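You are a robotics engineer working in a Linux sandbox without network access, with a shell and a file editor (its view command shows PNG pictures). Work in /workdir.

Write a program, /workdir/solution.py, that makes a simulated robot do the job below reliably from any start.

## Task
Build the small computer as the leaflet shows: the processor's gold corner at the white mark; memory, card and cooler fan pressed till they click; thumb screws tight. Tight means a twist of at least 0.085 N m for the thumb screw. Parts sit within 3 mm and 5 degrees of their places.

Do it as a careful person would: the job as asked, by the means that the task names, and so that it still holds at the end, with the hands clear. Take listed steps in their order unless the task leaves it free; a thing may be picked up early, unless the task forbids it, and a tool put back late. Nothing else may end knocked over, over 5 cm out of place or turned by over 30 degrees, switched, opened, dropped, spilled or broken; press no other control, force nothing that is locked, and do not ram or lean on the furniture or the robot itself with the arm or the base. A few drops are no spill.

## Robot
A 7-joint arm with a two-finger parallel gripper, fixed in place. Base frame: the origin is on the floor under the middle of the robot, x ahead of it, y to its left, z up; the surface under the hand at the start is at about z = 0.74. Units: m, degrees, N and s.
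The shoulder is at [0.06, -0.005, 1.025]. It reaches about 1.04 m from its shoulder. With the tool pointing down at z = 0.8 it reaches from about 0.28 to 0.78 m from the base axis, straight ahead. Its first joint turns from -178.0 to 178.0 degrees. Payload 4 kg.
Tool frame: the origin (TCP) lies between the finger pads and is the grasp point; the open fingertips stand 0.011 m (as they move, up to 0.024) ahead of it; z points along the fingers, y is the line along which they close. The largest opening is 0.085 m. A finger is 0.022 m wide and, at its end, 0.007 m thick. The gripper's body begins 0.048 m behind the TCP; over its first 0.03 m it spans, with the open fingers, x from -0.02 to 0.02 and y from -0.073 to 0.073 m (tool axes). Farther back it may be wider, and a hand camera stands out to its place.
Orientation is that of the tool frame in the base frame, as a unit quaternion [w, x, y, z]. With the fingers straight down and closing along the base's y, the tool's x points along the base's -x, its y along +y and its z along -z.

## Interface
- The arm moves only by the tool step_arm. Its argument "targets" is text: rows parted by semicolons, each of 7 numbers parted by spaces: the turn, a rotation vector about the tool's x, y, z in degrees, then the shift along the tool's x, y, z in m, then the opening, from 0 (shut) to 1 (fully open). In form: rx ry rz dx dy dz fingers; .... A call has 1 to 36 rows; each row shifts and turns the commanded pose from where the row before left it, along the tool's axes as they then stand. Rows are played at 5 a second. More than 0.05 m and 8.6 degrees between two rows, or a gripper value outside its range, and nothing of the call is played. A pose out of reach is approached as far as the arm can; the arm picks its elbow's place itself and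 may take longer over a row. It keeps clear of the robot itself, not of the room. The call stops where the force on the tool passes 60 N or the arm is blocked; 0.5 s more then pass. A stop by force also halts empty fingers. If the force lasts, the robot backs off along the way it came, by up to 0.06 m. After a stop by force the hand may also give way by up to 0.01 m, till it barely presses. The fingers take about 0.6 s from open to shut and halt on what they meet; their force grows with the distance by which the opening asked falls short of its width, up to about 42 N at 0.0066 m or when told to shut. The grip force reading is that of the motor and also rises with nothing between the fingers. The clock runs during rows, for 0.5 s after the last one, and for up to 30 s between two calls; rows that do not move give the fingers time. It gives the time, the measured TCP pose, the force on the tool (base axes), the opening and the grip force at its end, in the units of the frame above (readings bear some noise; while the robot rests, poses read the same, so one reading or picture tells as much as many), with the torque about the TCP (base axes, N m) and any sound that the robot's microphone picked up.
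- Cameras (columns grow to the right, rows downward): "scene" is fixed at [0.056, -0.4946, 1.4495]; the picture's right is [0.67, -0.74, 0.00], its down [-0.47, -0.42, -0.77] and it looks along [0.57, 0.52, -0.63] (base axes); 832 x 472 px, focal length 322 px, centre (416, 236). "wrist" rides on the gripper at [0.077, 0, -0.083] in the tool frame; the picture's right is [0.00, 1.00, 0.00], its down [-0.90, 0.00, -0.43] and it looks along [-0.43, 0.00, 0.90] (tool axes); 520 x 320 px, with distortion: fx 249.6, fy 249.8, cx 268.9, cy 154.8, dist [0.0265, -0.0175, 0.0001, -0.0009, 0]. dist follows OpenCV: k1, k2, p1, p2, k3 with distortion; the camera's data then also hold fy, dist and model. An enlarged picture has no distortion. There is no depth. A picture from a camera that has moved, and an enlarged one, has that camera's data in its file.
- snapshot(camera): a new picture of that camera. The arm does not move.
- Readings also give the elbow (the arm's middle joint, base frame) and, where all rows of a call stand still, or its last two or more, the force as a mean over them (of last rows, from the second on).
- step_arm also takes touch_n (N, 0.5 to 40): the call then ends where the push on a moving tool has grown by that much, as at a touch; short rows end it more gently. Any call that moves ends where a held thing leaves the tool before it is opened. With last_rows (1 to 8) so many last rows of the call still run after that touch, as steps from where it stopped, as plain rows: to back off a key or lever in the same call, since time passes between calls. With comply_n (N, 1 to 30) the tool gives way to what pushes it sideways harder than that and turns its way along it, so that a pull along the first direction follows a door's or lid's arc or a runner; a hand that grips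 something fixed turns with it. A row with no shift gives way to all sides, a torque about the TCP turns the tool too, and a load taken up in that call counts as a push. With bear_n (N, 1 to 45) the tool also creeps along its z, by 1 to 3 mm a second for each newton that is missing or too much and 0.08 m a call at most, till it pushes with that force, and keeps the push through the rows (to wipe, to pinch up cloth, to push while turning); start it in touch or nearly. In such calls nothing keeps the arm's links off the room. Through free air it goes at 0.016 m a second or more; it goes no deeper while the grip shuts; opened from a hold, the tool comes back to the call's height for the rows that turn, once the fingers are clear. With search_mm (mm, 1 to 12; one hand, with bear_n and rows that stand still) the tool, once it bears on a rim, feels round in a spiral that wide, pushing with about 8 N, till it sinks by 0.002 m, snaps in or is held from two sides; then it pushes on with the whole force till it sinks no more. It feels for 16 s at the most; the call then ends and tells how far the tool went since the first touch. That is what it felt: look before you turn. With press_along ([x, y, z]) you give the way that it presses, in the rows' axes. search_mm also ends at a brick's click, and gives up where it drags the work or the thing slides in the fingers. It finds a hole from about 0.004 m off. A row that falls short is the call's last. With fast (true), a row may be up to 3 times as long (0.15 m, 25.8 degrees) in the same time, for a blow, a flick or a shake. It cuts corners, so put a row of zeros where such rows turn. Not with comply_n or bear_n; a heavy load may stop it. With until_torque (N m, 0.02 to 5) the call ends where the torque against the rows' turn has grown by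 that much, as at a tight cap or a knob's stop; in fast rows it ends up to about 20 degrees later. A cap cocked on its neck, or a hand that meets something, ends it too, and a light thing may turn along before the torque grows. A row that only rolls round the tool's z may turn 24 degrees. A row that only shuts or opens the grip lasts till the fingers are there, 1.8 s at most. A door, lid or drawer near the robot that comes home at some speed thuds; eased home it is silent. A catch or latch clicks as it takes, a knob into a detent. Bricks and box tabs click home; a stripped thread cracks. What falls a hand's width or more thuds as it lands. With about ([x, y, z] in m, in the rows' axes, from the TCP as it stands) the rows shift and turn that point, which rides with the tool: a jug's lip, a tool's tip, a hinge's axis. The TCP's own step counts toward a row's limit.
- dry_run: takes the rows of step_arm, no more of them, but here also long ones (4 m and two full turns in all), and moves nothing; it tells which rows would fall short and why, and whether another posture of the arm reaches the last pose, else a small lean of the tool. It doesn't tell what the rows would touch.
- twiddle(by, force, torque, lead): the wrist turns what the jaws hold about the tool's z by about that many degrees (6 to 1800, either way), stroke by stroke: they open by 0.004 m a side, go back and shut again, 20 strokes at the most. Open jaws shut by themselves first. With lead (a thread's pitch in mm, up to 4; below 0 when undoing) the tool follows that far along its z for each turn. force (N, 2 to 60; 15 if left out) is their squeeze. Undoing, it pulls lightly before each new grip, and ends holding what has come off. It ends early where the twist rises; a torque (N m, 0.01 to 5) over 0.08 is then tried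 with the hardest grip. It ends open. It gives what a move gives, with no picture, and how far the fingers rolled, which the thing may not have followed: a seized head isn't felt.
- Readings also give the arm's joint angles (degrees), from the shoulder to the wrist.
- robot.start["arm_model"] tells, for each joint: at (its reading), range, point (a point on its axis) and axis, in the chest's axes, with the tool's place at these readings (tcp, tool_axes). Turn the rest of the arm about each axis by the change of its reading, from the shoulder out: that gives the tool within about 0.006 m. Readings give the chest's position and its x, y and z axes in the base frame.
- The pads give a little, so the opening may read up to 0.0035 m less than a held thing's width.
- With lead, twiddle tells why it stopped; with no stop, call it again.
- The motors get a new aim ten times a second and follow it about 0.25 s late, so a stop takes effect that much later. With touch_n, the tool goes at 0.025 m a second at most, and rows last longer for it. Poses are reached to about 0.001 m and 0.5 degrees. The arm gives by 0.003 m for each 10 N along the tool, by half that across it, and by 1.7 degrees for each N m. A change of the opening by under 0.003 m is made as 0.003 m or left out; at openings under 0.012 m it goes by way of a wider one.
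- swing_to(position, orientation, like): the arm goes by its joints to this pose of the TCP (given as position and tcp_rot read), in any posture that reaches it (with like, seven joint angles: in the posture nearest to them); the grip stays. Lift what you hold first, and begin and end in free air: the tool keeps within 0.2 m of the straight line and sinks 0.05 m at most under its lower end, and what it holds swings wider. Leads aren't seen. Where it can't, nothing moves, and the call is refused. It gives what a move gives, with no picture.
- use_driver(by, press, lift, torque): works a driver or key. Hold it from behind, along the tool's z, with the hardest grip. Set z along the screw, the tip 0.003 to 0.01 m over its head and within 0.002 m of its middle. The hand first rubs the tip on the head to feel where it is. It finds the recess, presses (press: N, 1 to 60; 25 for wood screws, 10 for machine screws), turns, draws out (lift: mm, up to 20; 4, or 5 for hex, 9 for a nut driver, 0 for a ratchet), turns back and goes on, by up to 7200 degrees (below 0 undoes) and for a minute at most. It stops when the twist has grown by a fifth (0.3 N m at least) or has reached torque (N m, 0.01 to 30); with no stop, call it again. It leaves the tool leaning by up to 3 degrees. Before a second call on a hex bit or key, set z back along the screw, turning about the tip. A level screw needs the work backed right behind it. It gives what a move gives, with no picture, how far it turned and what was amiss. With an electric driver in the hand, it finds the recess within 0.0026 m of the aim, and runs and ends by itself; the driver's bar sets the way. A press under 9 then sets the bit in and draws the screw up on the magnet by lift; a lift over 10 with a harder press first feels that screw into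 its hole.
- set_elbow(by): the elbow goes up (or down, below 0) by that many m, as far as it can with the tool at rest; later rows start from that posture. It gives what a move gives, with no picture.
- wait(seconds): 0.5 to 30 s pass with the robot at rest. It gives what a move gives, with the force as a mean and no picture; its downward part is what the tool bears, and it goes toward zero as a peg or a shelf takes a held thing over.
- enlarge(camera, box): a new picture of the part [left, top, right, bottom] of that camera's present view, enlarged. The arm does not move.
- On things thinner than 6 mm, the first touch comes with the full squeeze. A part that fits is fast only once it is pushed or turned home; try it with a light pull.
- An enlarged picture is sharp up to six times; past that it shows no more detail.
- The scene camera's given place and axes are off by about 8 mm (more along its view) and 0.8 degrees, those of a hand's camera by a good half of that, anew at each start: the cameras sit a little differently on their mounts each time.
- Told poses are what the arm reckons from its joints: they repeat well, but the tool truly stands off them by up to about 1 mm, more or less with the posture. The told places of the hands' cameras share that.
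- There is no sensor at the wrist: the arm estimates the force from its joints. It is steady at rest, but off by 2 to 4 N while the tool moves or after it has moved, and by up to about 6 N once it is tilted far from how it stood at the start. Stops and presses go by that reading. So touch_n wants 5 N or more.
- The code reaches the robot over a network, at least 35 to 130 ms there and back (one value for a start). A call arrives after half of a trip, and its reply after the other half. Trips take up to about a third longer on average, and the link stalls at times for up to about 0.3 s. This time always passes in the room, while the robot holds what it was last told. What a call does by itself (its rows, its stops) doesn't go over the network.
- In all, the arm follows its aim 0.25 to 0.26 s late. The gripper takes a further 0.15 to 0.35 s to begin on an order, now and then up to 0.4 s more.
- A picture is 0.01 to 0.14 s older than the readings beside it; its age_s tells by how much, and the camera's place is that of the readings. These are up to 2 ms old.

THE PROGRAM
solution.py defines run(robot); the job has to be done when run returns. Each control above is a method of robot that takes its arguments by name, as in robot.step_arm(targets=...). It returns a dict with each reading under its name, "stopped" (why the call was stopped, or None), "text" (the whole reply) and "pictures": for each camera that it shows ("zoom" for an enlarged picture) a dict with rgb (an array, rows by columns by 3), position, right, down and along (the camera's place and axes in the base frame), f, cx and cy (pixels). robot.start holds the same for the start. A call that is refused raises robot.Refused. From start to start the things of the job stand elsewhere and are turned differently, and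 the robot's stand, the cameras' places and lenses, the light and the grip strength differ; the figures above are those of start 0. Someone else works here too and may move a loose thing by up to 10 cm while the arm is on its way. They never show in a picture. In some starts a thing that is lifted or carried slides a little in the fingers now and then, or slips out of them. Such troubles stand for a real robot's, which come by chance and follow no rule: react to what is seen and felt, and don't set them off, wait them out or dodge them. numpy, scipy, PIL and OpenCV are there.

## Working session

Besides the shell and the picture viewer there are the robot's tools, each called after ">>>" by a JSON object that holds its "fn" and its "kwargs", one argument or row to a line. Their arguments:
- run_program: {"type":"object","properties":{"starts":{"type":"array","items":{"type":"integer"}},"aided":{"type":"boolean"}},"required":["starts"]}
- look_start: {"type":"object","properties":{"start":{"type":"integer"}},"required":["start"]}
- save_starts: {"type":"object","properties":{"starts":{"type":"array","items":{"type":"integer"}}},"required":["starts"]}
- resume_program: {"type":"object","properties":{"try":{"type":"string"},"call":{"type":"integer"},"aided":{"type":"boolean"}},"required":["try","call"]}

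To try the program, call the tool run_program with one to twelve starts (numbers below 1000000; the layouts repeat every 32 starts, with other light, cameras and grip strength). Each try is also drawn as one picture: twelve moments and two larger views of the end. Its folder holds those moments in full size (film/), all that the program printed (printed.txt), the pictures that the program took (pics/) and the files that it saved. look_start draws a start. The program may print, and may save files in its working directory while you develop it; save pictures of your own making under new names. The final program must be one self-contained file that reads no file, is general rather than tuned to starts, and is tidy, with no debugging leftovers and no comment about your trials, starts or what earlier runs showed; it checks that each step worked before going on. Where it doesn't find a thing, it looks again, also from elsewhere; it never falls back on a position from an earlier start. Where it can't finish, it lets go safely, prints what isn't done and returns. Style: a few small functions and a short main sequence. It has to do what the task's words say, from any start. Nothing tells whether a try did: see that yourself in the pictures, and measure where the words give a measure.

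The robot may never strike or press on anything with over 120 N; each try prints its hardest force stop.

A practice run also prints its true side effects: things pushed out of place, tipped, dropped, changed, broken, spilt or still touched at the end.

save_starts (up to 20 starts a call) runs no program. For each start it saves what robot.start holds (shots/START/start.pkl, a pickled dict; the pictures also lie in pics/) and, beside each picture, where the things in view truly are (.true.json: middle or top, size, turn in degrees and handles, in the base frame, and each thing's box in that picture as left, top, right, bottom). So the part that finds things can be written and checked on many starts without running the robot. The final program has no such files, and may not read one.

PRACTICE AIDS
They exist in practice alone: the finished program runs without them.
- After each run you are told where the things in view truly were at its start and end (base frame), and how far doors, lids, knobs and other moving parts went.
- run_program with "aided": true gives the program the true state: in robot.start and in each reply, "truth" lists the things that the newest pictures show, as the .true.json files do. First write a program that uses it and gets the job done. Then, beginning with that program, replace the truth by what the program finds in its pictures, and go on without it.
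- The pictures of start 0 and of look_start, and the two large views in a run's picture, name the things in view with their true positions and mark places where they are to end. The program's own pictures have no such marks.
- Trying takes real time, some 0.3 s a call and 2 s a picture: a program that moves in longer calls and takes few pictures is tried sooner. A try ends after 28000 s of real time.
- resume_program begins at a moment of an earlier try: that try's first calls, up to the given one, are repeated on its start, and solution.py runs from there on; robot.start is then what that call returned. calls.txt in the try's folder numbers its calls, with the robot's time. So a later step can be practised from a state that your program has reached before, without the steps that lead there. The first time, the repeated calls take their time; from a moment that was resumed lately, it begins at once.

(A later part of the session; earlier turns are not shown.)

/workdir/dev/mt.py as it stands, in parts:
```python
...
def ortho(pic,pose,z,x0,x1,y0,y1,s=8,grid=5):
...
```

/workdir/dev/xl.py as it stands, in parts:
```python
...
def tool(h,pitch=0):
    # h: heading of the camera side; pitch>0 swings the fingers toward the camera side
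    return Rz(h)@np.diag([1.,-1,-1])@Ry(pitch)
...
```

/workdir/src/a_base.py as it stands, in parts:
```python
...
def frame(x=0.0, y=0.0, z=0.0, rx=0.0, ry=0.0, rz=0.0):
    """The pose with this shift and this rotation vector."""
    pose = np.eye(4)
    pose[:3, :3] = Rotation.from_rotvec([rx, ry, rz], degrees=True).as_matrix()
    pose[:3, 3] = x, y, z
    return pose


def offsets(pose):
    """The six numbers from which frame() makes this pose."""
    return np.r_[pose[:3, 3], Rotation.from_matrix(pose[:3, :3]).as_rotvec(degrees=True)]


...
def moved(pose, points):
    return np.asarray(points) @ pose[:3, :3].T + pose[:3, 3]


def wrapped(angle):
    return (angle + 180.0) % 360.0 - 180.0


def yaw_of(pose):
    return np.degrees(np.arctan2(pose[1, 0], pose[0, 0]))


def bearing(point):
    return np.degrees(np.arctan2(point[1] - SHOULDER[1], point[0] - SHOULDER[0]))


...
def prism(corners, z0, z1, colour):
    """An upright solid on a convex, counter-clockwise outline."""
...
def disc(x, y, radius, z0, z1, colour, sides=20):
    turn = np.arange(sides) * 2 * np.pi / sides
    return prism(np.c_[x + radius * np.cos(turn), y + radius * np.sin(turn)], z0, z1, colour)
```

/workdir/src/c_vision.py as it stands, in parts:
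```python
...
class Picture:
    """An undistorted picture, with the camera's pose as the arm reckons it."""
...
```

View /workdir/tmp/m.png

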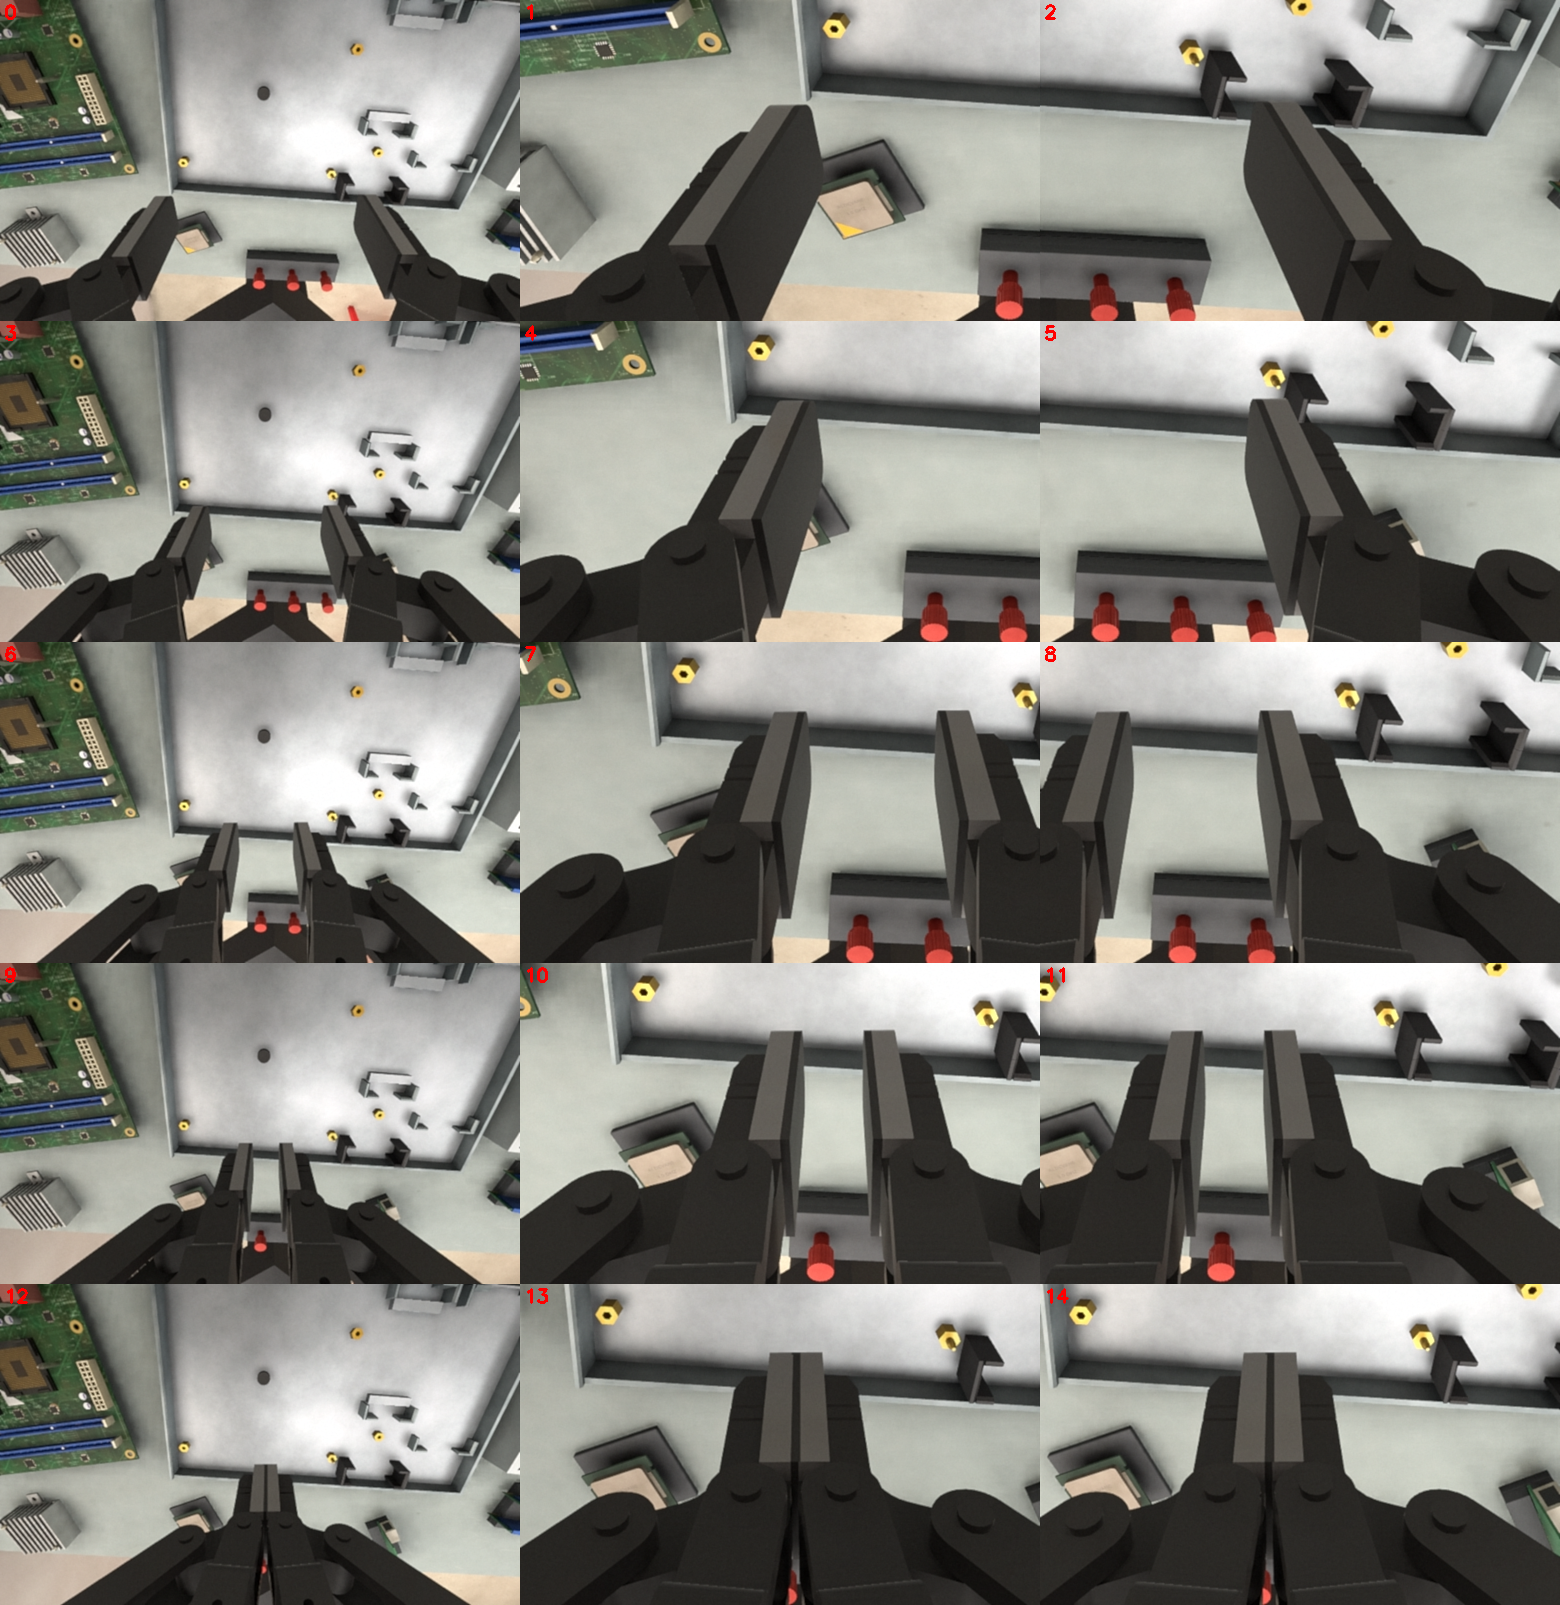

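```bash
cd /workdir && cat > dev/m8.py <<'E'
exec(open('/workdir/dev/mt.py').read())
np.set_printoptions(suppress=True)
mount=frame(.76,2.78,-1.65,.21,.04,.42)
F=pickle.load(open('/workdir/runs/008_start15/views.pkl','rb'))
print(F[0].keys(),F[0]['tcp'])
P=[Picture(v,mount) for v in F]
p,R=F[0]['tcp']; tool=np.eye(4); tool[:3,:3]=R; tool[:3,3]=1000*np.array(p)
print(offsets(inv(tool)@P[0].told),(inv(tool)@P[0].told).round(4))
# frame with x=tool y, y=tool z, z=tool x
S=tool@np.array([[0,0,1,0],[1,0,0,0],[0,1,0,0],[0,0,0,1.]])
ims=[ortho(P[i],S,z,-45,45,-45,30,s=8) for i,z in ((13,11),(10,11),(13,6),(10,6))]
ims=[(255*(im/255.)**.55).astype(np.uint8) for im in ims]
M(ims,w=720,h=600,c=2)
E
python dev/m8.py
```

```text
dict_keys(['position', 'right', 'down', 'along', 'f', 'cx', 'cy', 'age_s', 'rgb', 'w', 'tcp']) (array([0.3406, 0.4395, 0.9005]), array([[ 0.64066627,  0.76781733, -0.00181089],
       [ 0.76781733, -0.64066827, -0.00084748],
       [-0.00181089, -0.00084748, -0.999998  ]]))
[ 76.37909811   0.02310993 -82.1384979  -19.95225403 -19.79444013
  88.28262234] [[  0.0023  -0.9037  -0.4281  76.3791]
 [  1.       0.0015   0.0021   0.0231]
 [ -0.0013  -0.4281   0.9037 -82.1385]
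 [  0.       0.       0.       1.    ]]
```

View /workdir/tmp/m.png

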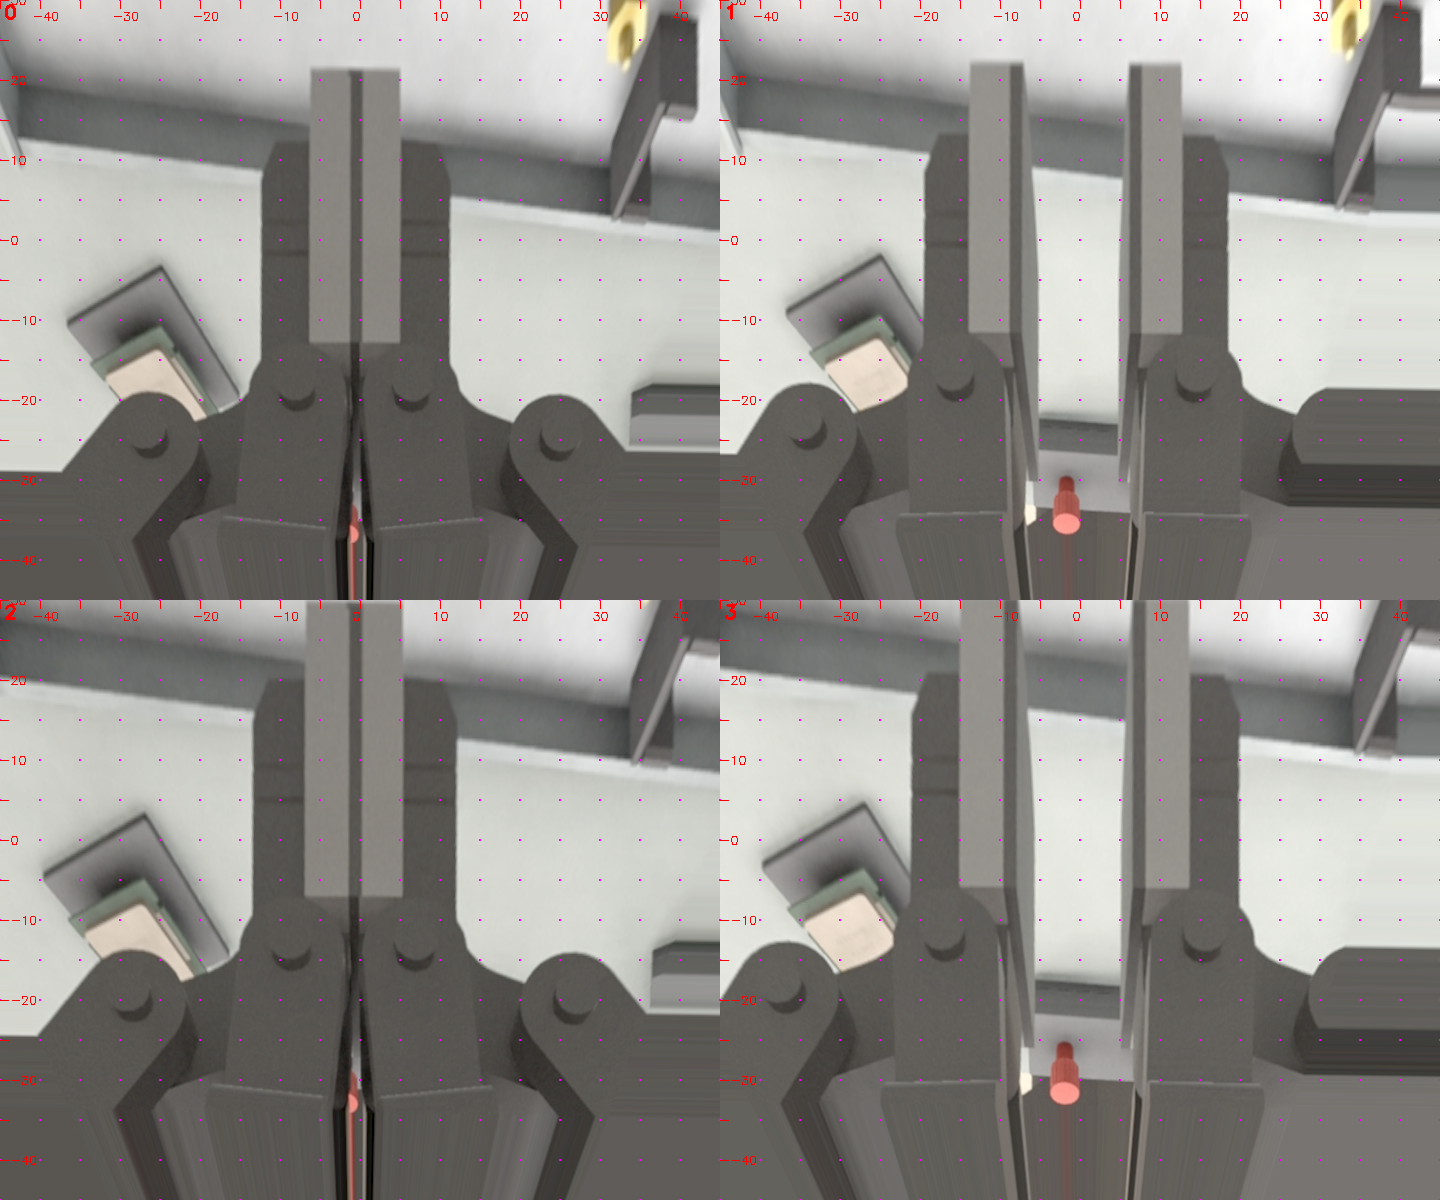

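```bash
cd /workdir
cat > src/b_models.py <<'E'
# ---------------------------------------------------------------- the parts

TABLE = np.array([160.0, 165.0, 155.0])
GREEN, MINT, TEAL, BLUE = (40, 95, 50), (80, 165, 110), (115, 145, 145), (50, 80, 180)
RED, PINK, YELLOW, GOLD, BRASS = (205, 60, 50), (185, 90, 80), (255, 210, 50), (235, 185, 90), (205, 155, 55)
BLACK, DARK, GREY, STEEL = (50, 45, 42), (90, 86, 88), (165, 165, 168), (180, 168, 155)
CREAM, WHITE = (235, 220, 195), (245, 238, 228)
BOTH = (-1, 1)


def guides(x, y, a, b, along_a, along_b, height, colour):
    """Four angles, 3 thick, round the corners of a rectangle with half sides a and b."""
    return [solid for i in BOTH for j in BOTH for solid in (
        box(x + i * a, x + i * (a + 3), y + j * (b + 3), y + j * (b - along_b), 0, height, colour),
        box(x + i * a, x + i * (a - along_a), y + j * b, y + j * (b + 3), 0, height, colour))]


SCREW_HOLES = ((-145, -67.5), (9, 53.5), (53, -40))
CASE_PINS = ((10, -68.5), (-145, 86.5))
CASE = [
    box(-158, 158, -99, 99, -2.7, 0, GREY), box(-158, 158, 96, 99, 0, 62, GREY), box(-158, 158, -99, -96, 0, 16, GREY),
    *(box(side * 155, side * 158, -99, 99, 0, 16, GREY) for side in BOTH),
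    *(disc(x, y, 5, 0, 8, BRASS, 6) for x, y in SCREW_HOLES + CASE_PINS),
    *(disc(x, y, 2.1, 0, 8.02, BLACK, 6) for x, y in SCREW_HOLES),
    *(disc(x, y, 2, 0, 12.6, BRASS, 10) for x, y in CASE_PINS),
    disc(-68, 9.5, 6, 0, 8, BLACK), *(box(33, 73, y, y + 8, 0, 8, GREY) for y in (-6, 74)),
    *guides(53, 38, 21.6, 54.6, 11, 11, 15.5, GREY), *guides(121, 22, 28.6, 70.6, 12, 12, 10.5, GREY),
    *guides(53, -80, 30.6, 8.1, 8, 8.1, 24, BLACK)]

BOARD = [
    box(-85, 85, -85, 85, -1.6, 0, GREEN), prism([(-17.1, -13.1), (-0.8, -13.1), (-17.1, 3.3)], 0, 0.02, WHITE),
    *(disc(x, y, radius, 0, z, colour) for x, y in ((-77, 77), (77, 44), (-77, -77), (78, -78))
      for radius, z, colour in ((5.1, 0.02, GOLD), (2.5, 0.04, DARK))),
    *(box(x0, x1, 65, 84, 0, z, colour) for x0, x1, z, colour in (
        (-49, -33, 26, STEEL), (-30, -14, 16, STEEL), (-10, 22, 13, BLUE), (26, 42, 26, STEEL), (47, 60, 22, PINK))),
    *(disc(x, y, 3.2, 0, 7.5, WHITE, 12) for x, y in (
        *((-14 + 9 * k, 55) for k in range(6)), (-44, 46), (-44, 29), (-44, 20), (62, -12), (62, -21))),
    *(box(-50.05 + 3.73 * k, -48.35 + 3.73 * k, -20, 4, 0, 20, BLACK) for k in range(7)),
    box(-9, 37, -5, 41, 0, 2.9, BLACK), box(-2.9, 30.9, 1.1, 34.9, 0, 3, BRASS), box(8.8, 19.2, 10.8, 25.2, 0, 3.1, BLACK),
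    *(disc(x, 18, 2, 0, 18.4, STEEL, 10) for x in (-20, 48)), box(72.2, 81.8, -25.6, 17.6, 0, 11, CREAM),
    *(box(-60.9, 72.9, y + side * 0.95, y + side * 3.7, 0, 7, BLUE) for y in (-38, -60) for side in BOTH),
    *(box(x, x + 4, y - 3.7, y + 3.7, 0, 12.8, CREAM) for y in (-38, -60) for x in (-64.6, 72.6)),
    *(box(-68 + side, -68 + side * 3.7, 13, 59, 0, 7.4, CREAM) for side in BOTH),
    *(box(-71.7, -64.3, y, y + 3, 0, 8.8, CREAM) for y in (10, 59))]

SCREW = [disc(0, 0, 7, 18.3, 30, RED), disc(0, 0, 4.45, 8, 18.3, RED), disc(0, 0, 1.9, 0, 8, STEEL, 10)]
PROCESSOR = [box(-18.8, 18.8, -18.8, 18.8, 0, 1.1, GREEN), box(-16.8, 16.8, -9.1, 9.1, 0, 1.6, CREAM),
             box(-14.9, 14.9, -15.4, 15.4, 0, 4.07, CREAM),
             prism([(-14.1, -14.5), (-2.9, -14.5), (-14.1, -3.25)], 0, 4.09, YELLOW)]
HEATSINK = [box(-27, 27, -27, 27, 0, 4, DARK), box(-40.7, 40.7, -6.9, 6.9, 0, 2.8, STEEL),
            *(box(-27, 27, 6.5 * k - 1.05, 6.5 * k + 1.05, 0, 28, CREAM) for k in range(-4, 5)),
            *(disc(side * 34, 0, 2.8, 0, 2.82, DARK) for side in BOTH),
            *(disc(side * 20, side * 20, 1.9, 20, 31.6, CREAM, 10) for side in BOTH)]
COOLER = [box(-25, 25, -25, 25, 0, 15, BLACK), disc(0, 0, 9.2, 0, 15.2, MINT)]
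CARD = [box(-0.75, 0.75, -44, 44, 7, 47.5, GREEN), box(0, 0.77, -26, 18, 34, 42, WHITE),
        box(0, 13, 24, 44, 10.6, 25.5, STEEL), box(0, 5, -38, -16, 10.4, 28.1, BLACK), box(0, 2.9, 2, 16, 12.4, 22.3, BLACK)]
MEMORY = [box(-66.6, 66.6, -0.68, 0.68, 0, 30, GREEN), box(-62.1, 62.1, -2.5, 2.5, 9, 31, BLUE),
          box(-56, -10, -2.52, 0, 13, 27.3, WHITE)]
POWER = [box(-27.9, 27.9, -69.9, 69.9, 0, 42, GREY), box(-22, 22, -62.2, -30.1, 0, 42.02, YELLOW),
         box(-22, 22, -24.2, 16.1, 0, 42.02, WHITE), *(box(-20, 20, 26.1 + 6 * k, 29.1 + 6 * k, 0, 42.02, BLACK) for k in range(7))]
CAGE = [box(-20.9, 20.9, -53.9, 53.9, 0, 3, BLACK), box(-9, 9, -87, -53, 0, 2, TEAL), disc(0, -78, 2.8, 0, 2.02, GREY),
        *(box(side * x0, side * x1, -54, 54, 0, 46, TEAL) for side in BOTH for x0, x1 in ((3.9, 6.5), (17.8, 21))),
        *(box(-21, 21, side * 50.5, side * 54, 0, 46, TEAL) for side in BOTH),
        *(box(side * 20.9, side * 21.02, 12 * k - 42, 12 * k - 37, 14, 36, BLACK) for side in BOTH for k in range(7))]
DRIVE = [box(-4.75, 4.75, -49.8, 49.8, 0, 70, BLACK), box(0, 4.77, -48.2, 48.2, 2, 69.3, STEEL)]
FAN = [box(-30, 30, -7.5, 7.5, 0, 60, WHITE)]
E
cat > src/e_motion.py <<'E'
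# ---------------------------------------------------------------- the arm

DOWN = frame(rx=180)
FULL_OPENING = 85.3


class Trouble(Exception):
    """A step did not work."""


def hand_pose(point, heading, pitch=0.0):
    """The tool pointing down, its camera towards the heading, pitched about the closing line."""
    return frame(*point, rz=heading) @ DOWN @ frame(ry=pitch)


def lean_and_heading(tool):
    """The level rotation vector by which the tool leans, and its heading without that lean."""
    axis = np.cross([0, 0, -1], tool[:3, 2])
    lean = axis / (norm(axis) + 1e-12) * np.degrees(np.arctan2(norm(axis), -tool[2, 2]))
    return lean, yaw_of(frame(0, 0, 0, *-lean) @ tool)


def wrist_roll(tool):
    """The angle of the last joint in this pose, with the elbow up."""
    return wrapped(lean_and_heading(tool)[1] - bearing(moved(tool, [0, 0, -150])))


class Arm:
    """Moves the tool and keeps the latest readings."""

    def __init__(self, robot):
        self.robot, self.opening, self.heard = robot, FULL_OPENING, ""
        self.read(robot.start)

    def read(self, reply):
        self.reply, self.stopped = reply, reply["stopped"]
        self.tool = np.eye(4)
        self.tool[:3, :3] = Rotation.from_quat(np.roll(reply["tcp_rot"], -1)).as_matrix()
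        self.tool[:3, 3] = 1000 * np.array(reply["position"])
        self.width, self.force = 1000 * reply["gripper_width"], np.array(reply["wrist_force"])

    def play(self, steps, **options):
        """Plays steps, each the six offsets in the tool's frame, until one stops."""
        rows = [" ".join("%.6f" % value for value in (*step[3:], *step[:3] / 1000, self.opening / FULL_OPENING))
                for step in steps]
        for first in range(0, len(rows), 36):
            self.read(self.robot.step_arm(targets=";".join(rows[first:first + 36]), **options))
            if self.stopped:
                return

    def path(self, goal, pace):
        """Steps to the goal that curve round the shoulder and keep the last joint within its range."""
        def terms(tool):
            lean, heading = lean_and_heading(tool)
            return np.r_[norm((tool[:3, 3] - SHOULDER)[:2]), bearing(tool[:3, 3]), tool[2, 3], lean, heading]

        def pose(radius, angle, z, *turn):
            point = SHOULDER + moved(frame(rz=angle), [radius, 0, z - SHOULDER[2]])
            return frame(*point, *turn[:3]) @ hand_pose([0, 0, 0], turn[3])

        start, change = terms(self.tool), terms(goal) - terms(self.tool)
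        change[6] = wrapped(change[6])
        roll = self.reply["joint angles"][6] + change[6] - change[1]
        if abs(roll) > 180 and abs(change[6]) > 15:
            change[6] -= 360 * np.sign(roll)
        length = norm([change[0], np.radians(change[1]) * max(start[0], start[0] + change[0]), change[2]])
        count = int(np.ceil(1.3 * max(length / pace, (norm(change[3:6]) + abs(change[6])) / 8.0, 0.1)))
        share = np.linspace(0, 1, count + 1)
        poses = [pose(*start + change * part) for part in share - 0.04 * np.sin(2 * np.pi * share)]
        return [offsets(inv(a) @ b) for a, b in zip(poses, poses[1:])]

    def go(self, goal, pace=45.0, rest=2, **options):
        self.play(self.path(goal, pace) + [np.zeros(6)] * rest, **options)

    def swing(self, goal):
        """Goes by the joints to the goal, and arrives with the elbow up."""
        quaternion = np.roll(Rotation.from_matrix(goal[:3, :3]).as_quat(), 1)
        self.read(self.robot.swing_to(position=list(goal[:3, 3] / 1000), orientation=list(quaternion),
                                      like=[bearing(goal[:3, 3]), 20, 0, 80, 0, 80, wrist_roll(goal)]))
E
cat > solution.py <<'E'
import pickle,time
for f in ('a_base','b_models','c_vision','e_motion'): exec(open(f'/workdir/src/{f}.py').read())
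def run(robot):
    t0=time.time(); arm=Arm(robot); out=[]; truth=[]
    up=arm.tool.copy(); up[2,3]=1100; arm.go(up,rest=0)
    stops=[(390,a) for a in (85,45,5,-35)]+[(670,a) for a in (-40,-15,10,35,60,85)]
    for k,(r,a) in enumerate(stops):
        goal=hand_pose(SHOULDER+moved(frame(rz=a),[r,0,20 if k else 70]),a,25.4)
        if k==0: arm.swing(goal); goal[2,3]=1045
        arm.go(goal)
        if arm.stopped: print(k,arm.stopped)
        pics=[]
        for b in [[0,0,520,320]]+[[x,y,x+270,y+166] for x in (0,250) for y in (0,154)]:
            rep=robot.enlarge(camera='wrist',box=b); pics.append(dict(rep['pictures']['zoom'])); truth+=rep.get('truth',[])
        out.append(dict(pics=pics,tool=arm.tool,width=arm.width))
        print(k,offsets(inv(goal)@arm.tool).round(2),arm.reply['joint angles'],arm.reply['time'],round(time.time()-t0))
    for o in out:
        for p in o['pics']: p['rgb']=cv2.imencode('.png',p['rgb'])[1]
    pickle.dump((out,truth),open('survey.pkl','wb'))
E
df -h /workdir | tail -1
```

```text
/dev/vda        252G  1.8G   80G   3% /
```

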